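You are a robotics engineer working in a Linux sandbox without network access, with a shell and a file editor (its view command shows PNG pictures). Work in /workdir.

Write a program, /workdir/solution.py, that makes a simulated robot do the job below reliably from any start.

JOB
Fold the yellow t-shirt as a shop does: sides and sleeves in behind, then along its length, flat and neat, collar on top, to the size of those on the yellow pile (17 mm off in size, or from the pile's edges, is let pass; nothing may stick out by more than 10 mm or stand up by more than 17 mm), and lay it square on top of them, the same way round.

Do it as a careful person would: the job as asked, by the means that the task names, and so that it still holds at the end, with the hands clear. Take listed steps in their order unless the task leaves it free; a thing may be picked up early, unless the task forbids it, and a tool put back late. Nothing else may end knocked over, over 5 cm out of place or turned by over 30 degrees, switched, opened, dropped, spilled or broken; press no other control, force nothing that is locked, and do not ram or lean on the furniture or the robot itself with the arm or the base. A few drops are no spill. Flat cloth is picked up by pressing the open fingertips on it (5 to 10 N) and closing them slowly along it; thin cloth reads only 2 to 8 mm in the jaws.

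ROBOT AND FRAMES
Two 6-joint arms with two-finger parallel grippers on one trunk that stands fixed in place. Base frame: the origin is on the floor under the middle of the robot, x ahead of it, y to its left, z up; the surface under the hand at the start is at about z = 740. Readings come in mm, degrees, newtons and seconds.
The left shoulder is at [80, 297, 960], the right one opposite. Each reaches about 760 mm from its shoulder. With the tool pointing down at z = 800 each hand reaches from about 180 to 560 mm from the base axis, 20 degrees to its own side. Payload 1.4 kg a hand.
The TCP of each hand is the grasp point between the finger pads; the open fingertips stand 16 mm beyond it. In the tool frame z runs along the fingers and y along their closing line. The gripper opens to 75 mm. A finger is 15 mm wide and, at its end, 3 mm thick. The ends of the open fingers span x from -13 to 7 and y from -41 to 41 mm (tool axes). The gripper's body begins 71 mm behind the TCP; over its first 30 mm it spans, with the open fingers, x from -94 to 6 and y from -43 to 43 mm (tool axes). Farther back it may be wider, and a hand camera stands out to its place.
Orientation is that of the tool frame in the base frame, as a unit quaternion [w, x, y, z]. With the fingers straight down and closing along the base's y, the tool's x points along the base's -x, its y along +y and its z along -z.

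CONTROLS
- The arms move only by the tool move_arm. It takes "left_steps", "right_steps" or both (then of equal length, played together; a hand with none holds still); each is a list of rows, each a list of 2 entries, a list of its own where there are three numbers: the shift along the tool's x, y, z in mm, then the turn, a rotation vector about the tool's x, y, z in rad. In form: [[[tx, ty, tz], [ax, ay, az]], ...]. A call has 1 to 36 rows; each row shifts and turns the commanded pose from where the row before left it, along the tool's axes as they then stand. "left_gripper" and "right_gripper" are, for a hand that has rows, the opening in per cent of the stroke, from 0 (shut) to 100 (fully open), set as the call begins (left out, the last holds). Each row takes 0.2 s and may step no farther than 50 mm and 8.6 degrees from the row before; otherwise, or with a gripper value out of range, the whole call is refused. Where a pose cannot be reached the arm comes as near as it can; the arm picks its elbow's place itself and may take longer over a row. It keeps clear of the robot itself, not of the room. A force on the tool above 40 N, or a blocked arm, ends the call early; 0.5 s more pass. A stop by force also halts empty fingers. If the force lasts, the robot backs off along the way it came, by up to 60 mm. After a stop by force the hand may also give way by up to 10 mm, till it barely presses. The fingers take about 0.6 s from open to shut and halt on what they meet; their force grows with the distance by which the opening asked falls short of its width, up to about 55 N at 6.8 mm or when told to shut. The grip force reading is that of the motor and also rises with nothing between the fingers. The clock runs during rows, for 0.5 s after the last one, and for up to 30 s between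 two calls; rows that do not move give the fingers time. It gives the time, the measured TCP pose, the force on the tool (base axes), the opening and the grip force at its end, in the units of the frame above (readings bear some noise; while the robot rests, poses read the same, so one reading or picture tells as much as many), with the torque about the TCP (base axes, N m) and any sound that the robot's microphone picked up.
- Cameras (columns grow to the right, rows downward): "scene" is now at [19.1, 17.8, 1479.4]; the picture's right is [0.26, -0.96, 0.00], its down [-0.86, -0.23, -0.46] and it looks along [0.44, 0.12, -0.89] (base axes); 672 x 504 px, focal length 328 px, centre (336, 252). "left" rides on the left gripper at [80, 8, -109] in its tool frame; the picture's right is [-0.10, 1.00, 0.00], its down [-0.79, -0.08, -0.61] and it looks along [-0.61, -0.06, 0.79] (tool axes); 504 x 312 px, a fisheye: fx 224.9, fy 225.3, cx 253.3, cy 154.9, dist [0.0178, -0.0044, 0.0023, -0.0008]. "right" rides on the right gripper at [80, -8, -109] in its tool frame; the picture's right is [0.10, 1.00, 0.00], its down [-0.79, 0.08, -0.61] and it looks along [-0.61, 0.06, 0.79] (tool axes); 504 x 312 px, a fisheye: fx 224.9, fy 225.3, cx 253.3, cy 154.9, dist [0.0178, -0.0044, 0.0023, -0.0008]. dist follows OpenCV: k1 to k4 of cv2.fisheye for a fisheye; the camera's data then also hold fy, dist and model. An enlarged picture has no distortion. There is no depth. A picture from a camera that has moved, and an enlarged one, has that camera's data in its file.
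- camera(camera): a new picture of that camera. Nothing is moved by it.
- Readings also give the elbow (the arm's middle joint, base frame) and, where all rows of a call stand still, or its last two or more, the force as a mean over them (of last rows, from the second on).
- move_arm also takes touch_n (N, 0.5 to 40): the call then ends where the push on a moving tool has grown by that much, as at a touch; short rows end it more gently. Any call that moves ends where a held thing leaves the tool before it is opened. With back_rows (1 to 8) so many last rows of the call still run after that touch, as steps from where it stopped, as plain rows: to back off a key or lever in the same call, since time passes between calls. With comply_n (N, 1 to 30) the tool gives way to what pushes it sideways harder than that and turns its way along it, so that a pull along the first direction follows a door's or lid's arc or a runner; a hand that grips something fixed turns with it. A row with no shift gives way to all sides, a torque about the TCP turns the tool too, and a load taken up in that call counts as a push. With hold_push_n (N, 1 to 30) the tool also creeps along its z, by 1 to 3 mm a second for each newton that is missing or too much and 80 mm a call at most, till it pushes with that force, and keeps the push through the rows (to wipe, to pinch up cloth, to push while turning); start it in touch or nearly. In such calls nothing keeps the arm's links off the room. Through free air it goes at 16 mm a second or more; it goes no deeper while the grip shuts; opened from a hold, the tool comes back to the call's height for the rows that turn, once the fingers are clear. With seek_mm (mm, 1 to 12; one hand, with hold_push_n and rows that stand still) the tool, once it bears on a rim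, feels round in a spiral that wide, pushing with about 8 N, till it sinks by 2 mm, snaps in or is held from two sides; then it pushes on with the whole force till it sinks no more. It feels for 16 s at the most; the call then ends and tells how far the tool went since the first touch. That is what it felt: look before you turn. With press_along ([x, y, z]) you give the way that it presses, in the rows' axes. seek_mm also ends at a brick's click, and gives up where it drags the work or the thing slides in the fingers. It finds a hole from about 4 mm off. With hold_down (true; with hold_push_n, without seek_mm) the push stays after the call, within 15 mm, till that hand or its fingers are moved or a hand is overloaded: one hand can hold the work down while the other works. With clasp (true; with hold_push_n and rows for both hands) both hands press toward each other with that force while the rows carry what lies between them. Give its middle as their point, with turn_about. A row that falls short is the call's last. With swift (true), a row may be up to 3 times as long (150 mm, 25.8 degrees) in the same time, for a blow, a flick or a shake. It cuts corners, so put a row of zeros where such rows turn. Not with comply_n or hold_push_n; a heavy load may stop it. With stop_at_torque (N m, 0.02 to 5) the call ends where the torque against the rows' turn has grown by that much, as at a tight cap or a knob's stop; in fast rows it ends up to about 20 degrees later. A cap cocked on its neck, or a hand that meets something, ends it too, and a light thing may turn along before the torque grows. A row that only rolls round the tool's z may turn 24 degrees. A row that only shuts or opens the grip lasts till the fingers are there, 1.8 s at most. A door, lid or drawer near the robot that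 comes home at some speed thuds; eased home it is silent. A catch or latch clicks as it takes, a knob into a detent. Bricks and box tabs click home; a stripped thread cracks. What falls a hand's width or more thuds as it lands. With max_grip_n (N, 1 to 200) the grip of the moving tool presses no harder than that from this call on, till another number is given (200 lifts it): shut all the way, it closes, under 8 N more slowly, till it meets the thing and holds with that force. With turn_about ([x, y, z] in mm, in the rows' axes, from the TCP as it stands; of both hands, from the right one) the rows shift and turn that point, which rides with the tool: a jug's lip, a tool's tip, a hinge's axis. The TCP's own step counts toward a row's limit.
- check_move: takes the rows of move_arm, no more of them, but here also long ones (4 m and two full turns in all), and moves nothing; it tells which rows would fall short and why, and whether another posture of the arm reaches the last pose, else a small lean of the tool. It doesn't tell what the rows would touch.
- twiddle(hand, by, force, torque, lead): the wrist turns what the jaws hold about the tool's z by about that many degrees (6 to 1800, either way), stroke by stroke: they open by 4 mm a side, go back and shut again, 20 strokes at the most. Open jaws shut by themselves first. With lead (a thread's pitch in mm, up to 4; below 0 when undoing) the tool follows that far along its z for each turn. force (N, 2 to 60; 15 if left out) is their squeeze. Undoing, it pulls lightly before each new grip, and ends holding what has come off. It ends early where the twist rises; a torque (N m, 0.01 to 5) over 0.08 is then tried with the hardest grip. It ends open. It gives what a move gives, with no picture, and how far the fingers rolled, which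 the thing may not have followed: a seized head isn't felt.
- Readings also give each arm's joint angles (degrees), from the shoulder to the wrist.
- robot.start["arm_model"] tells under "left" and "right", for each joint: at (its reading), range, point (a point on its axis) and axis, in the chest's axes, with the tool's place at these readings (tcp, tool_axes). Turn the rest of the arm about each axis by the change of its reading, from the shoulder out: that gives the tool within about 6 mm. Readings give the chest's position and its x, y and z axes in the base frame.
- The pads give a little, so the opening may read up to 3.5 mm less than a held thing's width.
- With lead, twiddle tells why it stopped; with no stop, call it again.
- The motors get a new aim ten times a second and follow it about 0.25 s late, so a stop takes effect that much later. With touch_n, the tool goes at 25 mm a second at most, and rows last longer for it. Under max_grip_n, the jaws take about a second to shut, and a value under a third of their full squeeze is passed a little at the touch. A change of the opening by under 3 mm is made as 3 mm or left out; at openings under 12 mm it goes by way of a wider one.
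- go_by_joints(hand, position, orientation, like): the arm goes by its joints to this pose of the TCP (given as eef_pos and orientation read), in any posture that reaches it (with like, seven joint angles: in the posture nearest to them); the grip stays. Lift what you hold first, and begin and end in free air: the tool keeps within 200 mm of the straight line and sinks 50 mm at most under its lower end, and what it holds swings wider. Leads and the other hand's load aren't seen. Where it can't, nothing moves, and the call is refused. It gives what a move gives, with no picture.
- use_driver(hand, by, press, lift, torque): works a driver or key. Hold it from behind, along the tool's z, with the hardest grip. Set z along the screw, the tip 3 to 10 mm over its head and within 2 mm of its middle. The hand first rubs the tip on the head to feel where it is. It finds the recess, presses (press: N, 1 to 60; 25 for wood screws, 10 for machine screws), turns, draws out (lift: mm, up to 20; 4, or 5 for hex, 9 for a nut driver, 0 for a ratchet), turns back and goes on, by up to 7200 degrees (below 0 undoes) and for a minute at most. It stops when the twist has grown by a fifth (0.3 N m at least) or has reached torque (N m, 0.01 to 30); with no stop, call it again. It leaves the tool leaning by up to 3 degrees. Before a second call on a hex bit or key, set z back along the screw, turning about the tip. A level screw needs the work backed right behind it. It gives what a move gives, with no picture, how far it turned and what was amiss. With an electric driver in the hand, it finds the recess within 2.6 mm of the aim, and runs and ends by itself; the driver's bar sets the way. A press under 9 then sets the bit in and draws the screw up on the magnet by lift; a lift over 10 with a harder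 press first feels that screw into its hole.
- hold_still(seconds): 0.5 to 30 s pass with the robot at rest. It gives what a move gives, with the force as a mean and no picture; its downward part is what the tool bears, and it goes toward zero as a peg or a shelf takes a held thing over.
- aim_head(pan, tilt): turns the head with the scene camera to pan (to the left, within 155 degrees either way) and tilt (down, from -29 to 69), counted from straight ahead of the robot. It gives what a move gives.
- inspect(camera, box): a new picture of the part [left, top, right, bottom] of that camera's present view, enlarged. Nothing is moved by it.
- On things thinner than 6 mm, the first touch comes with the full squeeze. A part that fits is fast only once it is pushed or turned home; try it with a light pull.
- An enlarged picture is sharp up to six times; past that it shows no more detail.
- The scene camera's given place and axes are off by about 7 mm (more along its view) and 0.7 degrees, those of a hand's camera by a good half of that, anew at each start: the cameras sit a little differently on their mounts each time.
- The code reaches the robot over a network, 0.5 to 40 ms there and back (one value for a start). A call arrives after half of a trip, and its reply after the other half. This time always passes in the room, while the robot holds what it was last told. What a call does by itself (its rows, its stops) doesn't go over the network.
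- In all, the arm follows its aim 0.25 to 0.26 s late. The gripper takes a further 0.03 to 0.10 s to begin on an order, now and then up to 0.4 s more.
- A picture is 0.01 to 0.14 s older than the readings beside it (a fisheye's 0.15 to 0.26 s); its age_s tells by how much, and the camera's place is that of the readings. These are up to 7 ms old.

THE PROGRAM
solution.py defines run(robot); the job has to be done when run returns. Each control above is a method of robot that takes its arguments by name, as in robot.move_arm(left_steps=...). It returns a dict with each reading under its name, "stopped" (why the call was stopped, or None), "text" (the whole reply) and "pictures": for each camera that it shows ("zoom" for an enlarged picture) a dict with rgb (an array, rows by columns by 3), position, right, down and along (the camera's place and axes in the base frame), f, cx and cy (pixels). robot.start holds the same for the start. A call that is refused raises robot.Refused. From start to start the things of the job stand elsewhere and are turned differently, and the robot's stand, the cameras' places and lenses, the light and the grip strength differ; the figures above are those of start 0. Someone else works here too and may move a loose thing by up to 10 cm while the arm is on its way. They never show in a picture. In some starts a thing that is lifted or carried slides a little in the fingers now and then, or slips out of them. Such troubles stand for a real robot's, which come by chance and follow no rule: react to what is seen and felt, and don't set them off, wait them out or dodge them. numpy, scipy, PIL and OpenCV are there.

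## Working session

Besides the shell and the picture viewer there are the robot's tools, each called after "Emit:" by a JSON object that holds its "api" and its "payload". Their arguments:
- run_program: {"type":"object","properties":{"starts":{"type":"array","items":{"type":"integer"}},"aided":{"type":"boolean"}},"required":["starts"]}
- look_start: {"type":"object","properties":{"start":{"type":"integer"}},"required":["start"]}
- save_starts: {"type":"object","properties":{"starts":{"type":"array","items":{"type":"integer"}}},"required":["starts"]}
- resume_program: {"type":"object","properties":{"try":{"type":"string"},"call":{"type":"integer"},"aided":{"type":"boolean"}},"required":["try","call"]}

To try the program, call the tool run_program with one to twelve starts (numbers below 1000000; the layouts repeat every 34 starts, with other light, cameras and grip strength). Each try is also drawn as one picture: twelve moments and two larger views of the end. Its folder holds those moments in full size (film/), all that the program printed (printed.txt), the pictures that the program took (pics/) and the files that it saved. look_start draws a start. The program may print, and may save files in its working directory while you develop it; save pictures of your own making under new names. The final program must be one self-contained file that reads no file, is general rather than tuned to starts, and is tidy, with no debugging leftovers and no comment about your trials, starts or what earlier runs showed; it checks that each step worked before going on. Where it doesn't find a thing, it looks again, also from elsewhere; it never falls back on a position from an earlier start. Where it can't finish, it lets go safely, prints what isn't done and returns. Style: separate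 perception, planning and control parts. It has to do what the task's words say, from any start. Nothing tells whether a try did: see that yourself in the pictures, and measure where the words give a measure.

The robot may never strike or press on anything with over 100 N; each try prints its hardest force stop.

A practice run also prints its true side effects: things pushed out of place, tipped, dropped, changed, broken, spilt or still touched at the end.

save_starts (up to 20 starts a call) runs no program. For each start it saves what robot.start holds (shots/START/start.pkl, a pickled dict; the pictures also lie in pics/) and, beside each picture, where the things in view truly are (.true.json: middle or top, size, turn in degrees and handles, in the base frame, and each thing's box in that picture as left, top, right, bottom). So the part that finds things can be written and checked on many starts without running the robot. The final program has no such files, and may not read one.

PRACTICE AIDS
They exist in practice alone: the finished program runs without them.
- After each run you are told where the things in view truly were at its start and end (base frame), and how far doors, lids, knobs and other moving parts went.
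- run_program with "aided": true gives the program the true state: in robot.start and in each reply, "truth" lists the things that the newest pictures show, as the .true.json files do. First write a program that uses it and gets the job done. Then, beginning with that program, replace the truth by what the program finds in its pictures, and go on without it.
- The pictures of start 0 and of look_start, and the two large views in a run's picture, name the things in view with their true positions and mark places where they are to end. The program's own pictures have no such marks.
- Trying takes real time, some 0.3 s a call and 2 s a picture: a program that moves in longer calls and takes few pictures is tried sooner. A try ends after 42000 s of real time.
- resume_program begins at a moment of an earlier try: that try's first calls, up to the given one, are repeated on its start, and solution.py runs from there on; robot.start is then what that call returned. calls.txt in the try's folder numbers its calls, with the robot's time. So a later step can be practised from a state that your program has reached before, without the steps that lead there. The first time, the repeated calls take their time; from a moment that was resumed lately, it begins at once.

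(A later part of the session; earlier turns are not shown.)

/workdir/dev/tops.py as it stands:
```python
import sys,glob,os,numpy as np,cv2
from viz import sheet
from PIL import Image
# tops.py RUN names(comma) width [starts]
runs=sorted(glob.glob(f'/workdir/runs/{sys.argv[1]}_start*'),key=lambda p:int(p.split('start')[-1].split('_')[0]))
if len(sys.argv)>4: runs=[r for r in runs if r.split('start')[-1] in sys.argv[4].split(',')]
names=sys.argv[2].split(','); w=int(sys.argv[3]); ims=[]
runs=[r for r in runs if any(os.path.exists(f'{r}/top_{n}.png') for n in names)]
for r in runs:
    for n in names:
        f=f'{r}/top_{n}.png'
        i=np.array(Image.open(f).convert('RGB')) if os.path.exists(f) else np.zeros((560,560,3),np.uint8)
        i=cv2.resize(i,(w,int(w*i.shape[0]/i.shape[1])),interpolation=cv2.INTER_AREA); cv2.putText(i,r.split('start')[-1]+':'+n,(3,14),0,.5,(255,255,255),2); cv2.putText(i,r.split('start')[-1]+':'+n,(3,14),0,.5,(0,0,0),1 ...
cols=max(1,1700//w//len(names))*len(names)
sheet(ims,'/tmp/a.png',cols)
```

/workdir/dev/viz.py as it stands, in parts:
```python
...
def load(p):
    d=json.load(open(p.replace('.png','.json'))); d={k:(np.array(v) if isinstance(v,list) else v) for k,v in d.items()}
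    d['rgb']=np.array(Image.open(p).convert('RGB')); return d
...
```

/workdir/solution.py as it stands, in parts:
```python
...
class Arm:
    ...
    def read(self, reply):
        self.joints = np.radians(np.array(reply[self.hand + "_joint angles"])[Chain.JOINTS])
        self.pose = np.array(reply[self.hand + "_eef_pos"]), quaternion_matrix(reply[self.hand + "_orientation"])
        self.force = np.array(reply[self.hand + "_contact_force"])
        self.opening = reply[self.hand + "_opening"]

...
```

```bash
cd /workdir/dev; sed -n 275,330p ctl.py; cat /workdir/runs/022_start376/log.txt | tail -60
```

```text
                                 for a, b in zip(poses, poses[1:])))
        count, postures = int(np.ceil(count)), {}
        for hand, end in ends.items():
            arm, way = self.arms[hand], []
            heights = arm.tip[2], arm.chain.tip(end)[2]
            for i, q in enumerate(np.linspace(arm.q, end, count + 1)[1:-1], 1):
                goal = arm.chain.goal(q, 0.0)
                height = min(clear, heights[0] + 25 * i, heights[1] + 25 * (count - i))
                way.append(arm.chain.solve(goal.but(UP * max(height - goal.tip[2], 0), slack=0.3), q)[0])
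            postures[hand] = way + [end]
        return self.follow(postures, opening)

    def bear(self, loads):
        """Press straight down with so many newtons, from where the fingertips rest."""
        for hand, load in loads.items():
            arm = self.arms[hand]
            band = arm.friction(arm.q)
            arm.lead = np.clip(arm.bend(arm.q, -UP * load), -band / 2, band / 2)
        return self.follow({hand: [self.arms[hand].q] for hand in loads}, forces={hand: -UP * load for hand, load in loads.items()})

    def grip(self, hands, opening, **options):
        """Set the jaws and leave the arms as they are."""
        self._call({hand: [[[0, 0, 0], [0, 0, 0]]] for hand in hands}, opening, **options)
        return self.stopped
    r tip=[355.8 -48.1 745. ] e=[-7.4 -7.6  0.7] h/l/t=46/6/-0 F=[4.2 0.9 8. ] o=13.6
  SHORT ['right'] row 9 (row 9: the arm would meet the robot's body; short by 4.0 mm and 2.0 degrees)
  STOP stopped in row 1 (left hand): the force on the tool changed by as much as was asked; the commanded pose now lies on the row's line, as far along as the tool got
  SHORT ['right'] row 1 (row 1: the arm would meet the robot's body; short by 6.0 mm and 2.0 degrees)
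  STOP stopped in row 1 (left hand): the force on the tool changed by as much as was asked; the commanded pose now lies on the row's line, as far along as the tool got
  SHORT ['right'] row 1 (row 1: the arm would meet the robot's body; short by 8.0 mm and 2.0 degrees)
  STOP stopped in row 2 (right hand): the force on the tool changed by as much as was asked; the commanded pose now lies on the row's line, as far along as the tool got
[slid] t=122.3 real=3371 gap=58
    l tip=[613.7  63.7 753.5] e=[0. 0. 0.] h/l/t=-57/29/3 F=[-0.1  0.6  0.9] o=1.7
    r tip=[311.1  25.9 747.2] e=[0. 0. 0.] h/l/t=7/8/0 F=[ 0.6 -0.9  2.9] o=13.6
  TRUTH top 773 own [[706, 110, 748], [680, 71, 763], [344, 80, 759], [423, -18, 772]] neck [280, 33, 743] corners [[273, 63, 755], [300, -63, 753], [705, -6, 748], [686, 159, 750]]
4: at [712.3  76.1] -170.4 shift [-3.  -3.1] 0.6 left [78. 78. 77. 78. 77. 76. 75. 75. 75. 73.] right [-84. -77. -72. -76. -77. -78. -78. -76. -74. -72.] end 440 [  9. 413. 422. 426. 429. 434. 439. 432. 425. 418.]
  left sees: change [-2.5  5.6 -5.6] [1.3 1.5 0.9] share 0.49 n 179 surprise 9
  right sees: change [-9.7 -3.2 -5.8] [-0.9  2.  -0. ] share 0.41 n 146 surprise 15
[press 2] t=142.1 real=3643 gap=40
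    l tip=[294.7  67.1 742.4] e=[-3.   4.   1.4] h/l/t=-81/18/4 F=[ 0.2 -0.7 10.1] o=43.5
  left touch: off -1.6 sd 2.9
  landed {'left': (array([ 0.2,  6.3, -0.2]), 2.4, np.float64(10.3))}
[press 7] t=150.5 real=4022 gap=34
    r tip=[313.9 -46.8 744.5] e=[0.4 2.1 8.5] h/l/t=99/26/-4 F=[ 0.1 -0.2 15.4] o=43.9
  right touch: off 0.5 sd 3.5
  landed {'right': (array([7.4, 3.5, 2.1]), 3.7, np.float64(12.0))}
  corners {'left': (421.0, -56.0), 'right': (423.0, 57.0)} got {'left': array([409.4, -64. ]), 'right': array([406.1,  54.8])}
[towed] t=156.8 real=4306 gap=41
    l tip=[215.2  53.5 925.4] e=[-1.1  0.1  0.4] h/l/t=-80/40/4 F=[ 0.8 -0.2 -2.3] o=2.4
    r tip=[231.3 -68.2 923.8] e=[-1.1 -1.6 -1.2] h/l/t=99/30/-4 F=[2.1 0.6 0.7] o=3.4
  TRUTH top 934 own [[519, 61, 750], [494, 19, 755], [219, 38, 875], [284, -35, 832]] neck [191, 2, 922] corners [[199, 61, 911], [220, -88, 928], [518, -59, 749], [506, 110, 752]]
  SLAB [404, -302, 771] -13 tilt 0
  SLAB [414, -303, 750] -16 tilt 0
  hem at -4.0 sides [np.float64(99.0), np.float64(-65.0)]
[laid] t=161.2 real=4557 gap=37
    l tip=[471.1  98.4 783.6] e=[-1.1  1.9 -4.4] h/l/t=-80/42/-0 F=[-3.6  0.9  1.5] o=2.4
    r tip=[486.7 -20.8 784.2] e=[-1.7  2.7 -3.8] h/l/t=99/33/-0 F=[-4.5 -0.9 -0.6] o=3.4
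  TRUTH top 788 own [[519, 60, 750], [491, 22, 747], [430, 60, 757], [337, 21, 753]] neck [483, 69, 771] corners [[300, 75, 750], [329, -87, 753], [518, -60, 748], [505, 111, 751]]
5: at [318.4  -4.8] 8.6 shift [  8.  -14.4] -1.0 left [85. 83. 84. 82. 82. 82. 82. 82. 84.] right [-82. -82. -83. -82. -82. -82. -82. -82. -81.] end 217 [ 79. 199. 196. 207. 205. 215. 208. 214. 211. 212.]
  TRUTH top 788 own [[519, 60, 750], [491, 22, 747], [430, 60, 757], [337, 21, 753]] neck [483, 69, 771] corners [[300, 75, 750], [329, -87, 753], [518, -60, 748], [505, 111, 751]]
PILE [ 411.4 -301.5] -13.3 share 1.00
  right sees: change [ 1.5 -5.3 -5.7] [-1.2 -0.1 -0.3] share 0.41 n 264 surprise 6
[press 2] t=180.4 real=4752 gap=383
    r tip=[439.9 -57.  748.6] e=[-2.3 -2.3  3.4] h/l/t=8/8/14 F=[0.1 0.2 9. ] o=52.7
[shut] t=182.6 real=4918 gap=377
    r tip=[442.9 -42.  746.8] e=[5.1 1.2 1.9] h/l/t=8/8/14 F=[-1.2 -2.7 10. ] o=6.5
  got {'right': array([117.6, -55.4])} edges {'left': 81.0, 'right': -83.0} at 115
[over] t=185.9 real=5131 gap=465
    r tip=[ 433.3 -223.8  836.9] e=[-3.1  1.4 -3.1] h/l/t=-13/13/25 F=[ 3.4 -0.4 -1.3] o=6.1
  TRUTH top 855 own [[545, -191, 752], [496, -219, 786], [465, -155, 758], [365, -159, 760]] neck [516, -172, 770] corners [[327, -242, 820], [489, -272, 826], [553, -146, 747], [352, -94, 770]]
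  SLAB [404, -302, 771] -13 tilt 0
  SLAB [414, -303, 750] -16 tilt 0
[laid] t=188.5 real=5308 gap=529
    r tip=[ 404.2 -362.1  796.6] e=[ 0.6  1.3 -3.4] h/l/t=-13/14/40 F=[-2.4  2.1  0.4] o=5.8
  TRUTH top 822 own [[532, -279, 789], [481, -326, 788], [450, -243, 796], [348, -253, 792]] neck [500, -274, 792] corners [[299, -351, 788], [469, -399, 790], [535, -233, 779], [331, -190, 794]]
  SLAB [403, -310, 771] -11 tilt 0
  SLAB [414, -304, 750] -15 tilt 0
  TRUTH top 822 own [[532, -279, 789], [482, -325, 788], [450, -242, 795], [348, -253, 792]] neck [501, -273, 794] corners [[299, -351, 788], [470, -400, 787], [535, -233, 778], [330, -190, 790]]
[press 12] t=202.3 real=5549 gap=445
    r tip=[ 325.7 -280.3  786.4] e=[1.9 0.4 3.4] h/l/t=-13/12/0 F=[-0.5 -1.1  9.3] o=69.7
  TRUTH top 822 own [[532, -278, 789], [482, -325, 788], [450, -242, 796], [348, -253, 792]] neck [501, -273, 794] corners [[298, -351, 787], [470, -400, 787], [535, -232, 778], [330, -190, 787]]
[end] t=206.6 real=5618 gap=462
    l tip=[149.6 541.7 996.3] e=[-0.4  1.7 -3.7] h/l/t=71/10/0 F=[0.4 0.8 1.6] o=67.7
    r tip=[  90.1 -540.5  998.5] e=[ 0.1 -0.5 -1.5] h/l/t=-82/10/-0 F=[-0.3 -0.3 -1.6] o=70.0
```

```bash
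cd /workdir/dev; python tops.py 022 2,3,t,5,6 330 0,150,299,376
```

```text
(no output)
```

View /tmp/a.png

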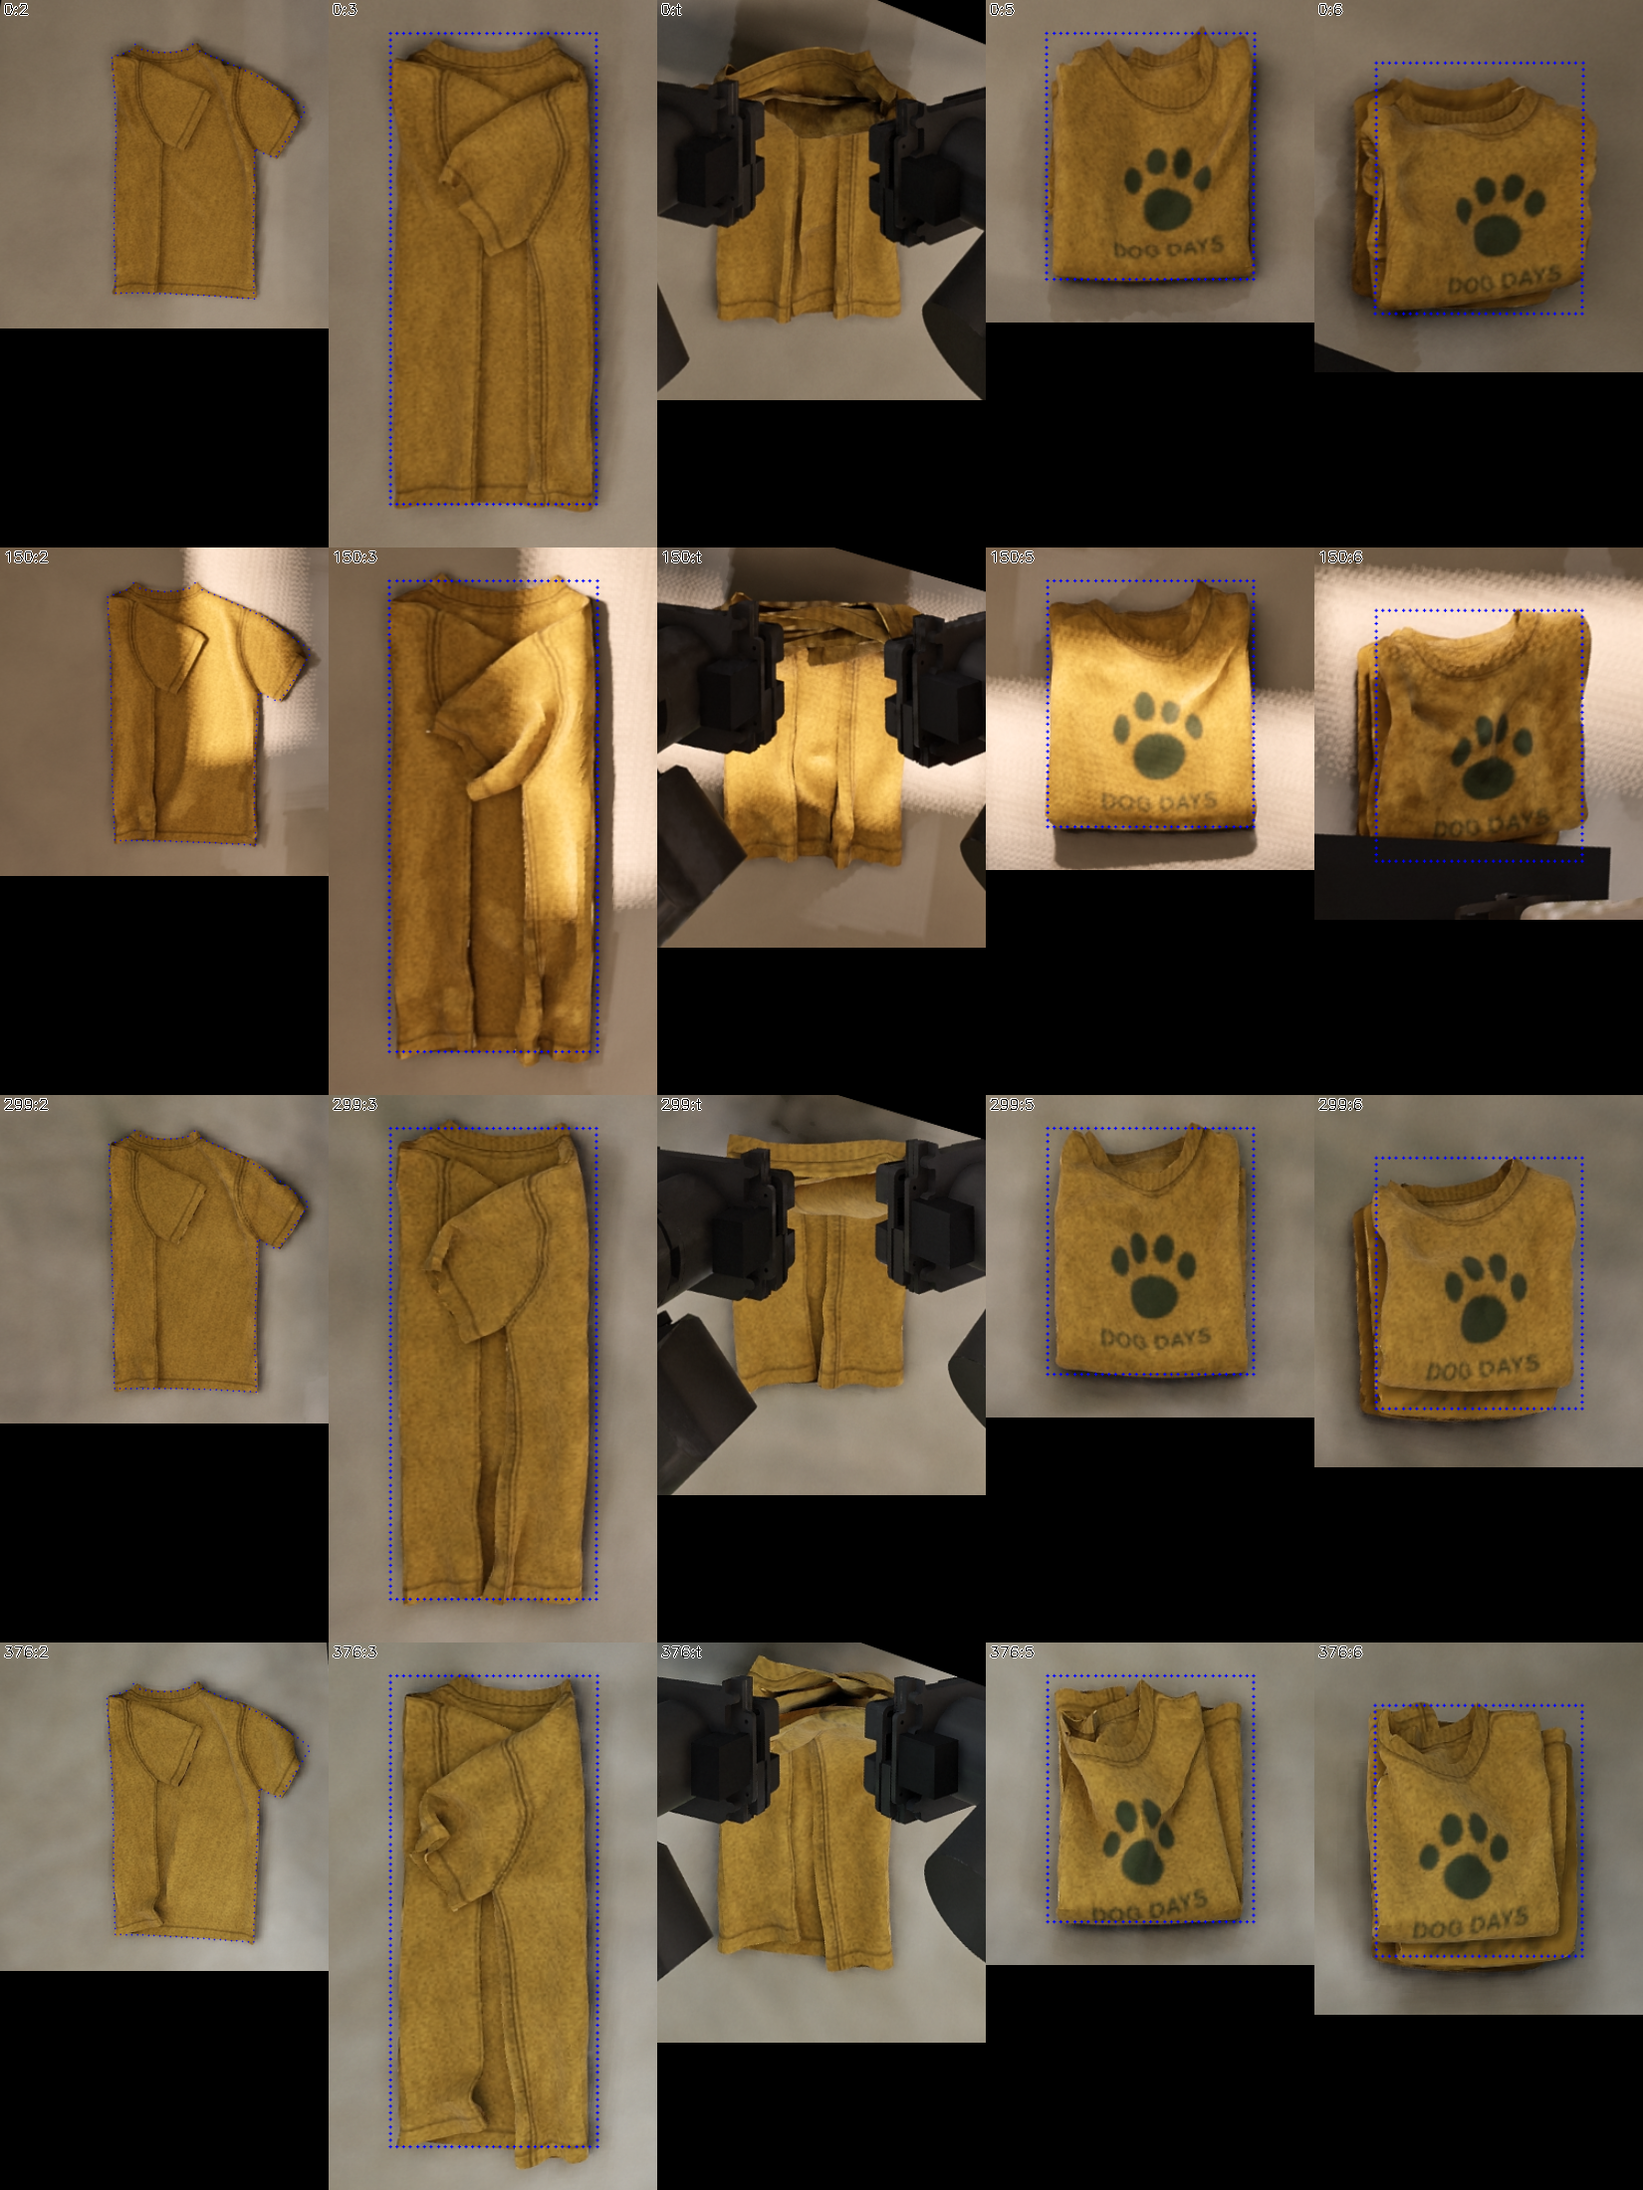

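```bash
cd /workdir/dev; cat t28.py; cat > t33.py <<'EOF'
exec(open('/workdir/solution.py').read())
import pickle,json
from viz import load
out=[]
for s in range(34):
    st=pickle.load(open(f'/workdir/shots/{s}/start.pkl','rb'))
    T=json.load(open(f'/workdir/shots/{s}/pics/000_scene.true.json'))['things']
    sl=[t for t in T if 'folded' in t['name']]
    if sl: t=sl[0]; out.append((s,*t['centre'][:2],t['yaw']+90))
    else: out.append((s,None,None,None))
for o in sorted([o for o in out if o[1]],key=lambda o:o[1]): print(o)
print([o[0] for o in out if not o[1]])
EOF
python t33.py; grep -h PILE /workdir/runs/0{13,14,15,18,22}_*/log.txt | head -0; grep -l . /dev/null; ls /workdir/dev/*.pkl; sed -n 1,18p t18.py
```

```text
import pickle,sys
exec(open('/workdir/solution.py').read())
st=pickle.load(open('../shots/0/start.pkl','rb')); C={h:Chain(st,h) for h in HANDS}; SIDE={"left":1,"right":-1}
def show(tag,goals):
    q,miss,gap=solve_both(C,goals,{})
    s=f"{tag}: miss {miss:.0f} gap {gap:.0f}"
    for h in HANDS:
        g=C[h].goal(q[h],goals[h].heading); s+=f" | {goals[h].tip.round()} hlt {g.heading:.0f} {g.lean:.0f} {g.tilt:.0f} q3 {np.degrees(q[h][2]):.0f} q6 {np.degrees(q[h][5]):.0f}"
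    print(s)
if __name__=='__main__':
  for ang,cx,cy in ((-180,290,30),(-172,290,20),(-172,270,20),(-165,285,10)):
    S=Frame(np.array([cx,cy])-430*direction(ang),ang); print(ang,cx,cy,S.origin)
    for ul,vl,ur,vr in ((140,0,385,0),(140,-45,385,45),(110,-45,370,45)):
        show(f' slide {ul} {vl}',{'left':Goal(above(S.at(ul,vl),4),ang+150,15,slack=.4),'right':Goal(above(S.at(ur,vr),4),ang+230,10,slack=.4)})
    for ll,lr in ((25,25),(32,25)):
      for u,z in ((405,2),(190,60),(510,185)):
        if u>500: u=(S.origin[0]-215)/-S.u[0]
        show(f' grip {ll} {u:.0f}',{h:Goal(above(S.at(u,-SIDE[h]*70),z),wrap(ang+90*SIDE[h]),{'left':ll,'right':lr}[h],SIDE[h]*7,slack=.02,floor=776 if h=='right' else 740) for h in HANDS})
  print('carry')
  for c,a in (((430,30),0),((430,30),10),((367,-370),20),((395,-349),0),((365,-348),-20),((452,-307),-12),((370,-378),6),((309,-401),-27),((422,-376),16),((317,-292),30),((275,-351),3)):
    Q=Frame(c,a)
    for t in (20,40):
        show(f' {c} {a} d {np.linalg.norm(Q.at(0,70)-(60,300)):.0f} t{t}',{h:Goal(above(Q.at(0,SIDE[h]*68),58 if c[1]<0 else 5),a,12,-SIDE[h]*t,slack=.3,floor=776 if c[1]<0 else 740) for h in HANDS})
(14, 275.0, -351.0, 3.0)
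(26, 308.0, -332.0, 14.0)
(7, 309.0, -401.0, -27.0)
(21, 310.0, -425.0, -20.0)
(28, 313.0, -513.0, 6.0)
(10, 317.0, -292.0, 30.0)
(13, 319.0, -362.0, -2.0)
(33, 321.0, -425.0, -24.0)
(6, 324.0, -461.0, 28.0)
(22, 328.0, -383.0, 3.0)
(29, 337.0, -453.0, -1.0)
(25, 354.0, -352.0, -14.0)
(15, 363.0, -464.0, 18.0)
(23, 363.0, -329.0, 2.0)
(31, 364.0, -472.0, 26.0)
(12, 365.0, -348.0, -20.0)
(0, 367.0, -370.0, 20.0)
(9, 368.0, -305.0, 12.0)
(3, 370.0, -378.0, 6.0)
(5, 370.0, -526.0, -18.0)
(17, 371.0, -486.0, 28.0)
(1, 373.0, -417.0, 1.0)
(19, 380.0, -452.0, -28.0)
(8, 395.0, -349.0, 0.0)
(18, 396.0, -285.0, 4.0)
(2, 404.0, -302.0, -13.0)
(27, 406.0, -446.0, 0.0)
(4, 422.0, -376.0, 16.0)
(32, 452.0, -307.0, -12.0)
(16, 479.0, -476.0, 14.0)
(30, 484.0, -344.0, -20.0)
(20, 526.0, -349.0, -16.0)
[11, 24]
/workdir/dev/coll.pkl
import glob,json,os,sys,pickle,time
os.chdir('/tmp'); exec(''.join(open('/workdir/dev/'+f).read() for f in 'head.py per.py kin.py ctl.py dbg.py per2.py job2.py'.split()))
st=pickle.load(open('/workdir/shots/0/start.pkl','rb')); C={h:Chain(st,h) for h in HANDS}

for s in range(34):
    T=json.load(open(f'/workdir/shots/{s}/pics/000_scene.true.json'))['things']
    if len(T)<2: continue
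    Q=home=centred(T[1]['centre'][:2],T[1]['yaw']+90,229); txt=f"{s} {Q.at(108,0).round()} {Q.angle:.0f}"; t=time.time()
    for miss,nearer in ((workplace(centred((510,175),-115,432)),10),(near(home.at(108,0),home.angle),60)):
        for k in range(4):
            plan=plan_push(C['right'],Q,miss,nearer)
            if plan is None: break
            p,b=plan; a,an=p.slide(complex(*Q.at(108,0)),Q.angle); Q=centred((a.real,a.imag),an,216); txt+=f" e{p.edge}{'?fb'[b[0]]}{p.length:.0f}/{p.offset:.0f}/t{abs(b[1]):.0f}"
        txt+=f' -> {Q.at(108,0).round()} {Q.angle:.0f} m{miss(complex(*Q.at(108,0)),Q.angle):.0f} ||'
    print(txt, f'{time.time()-t:.1f}s')
```

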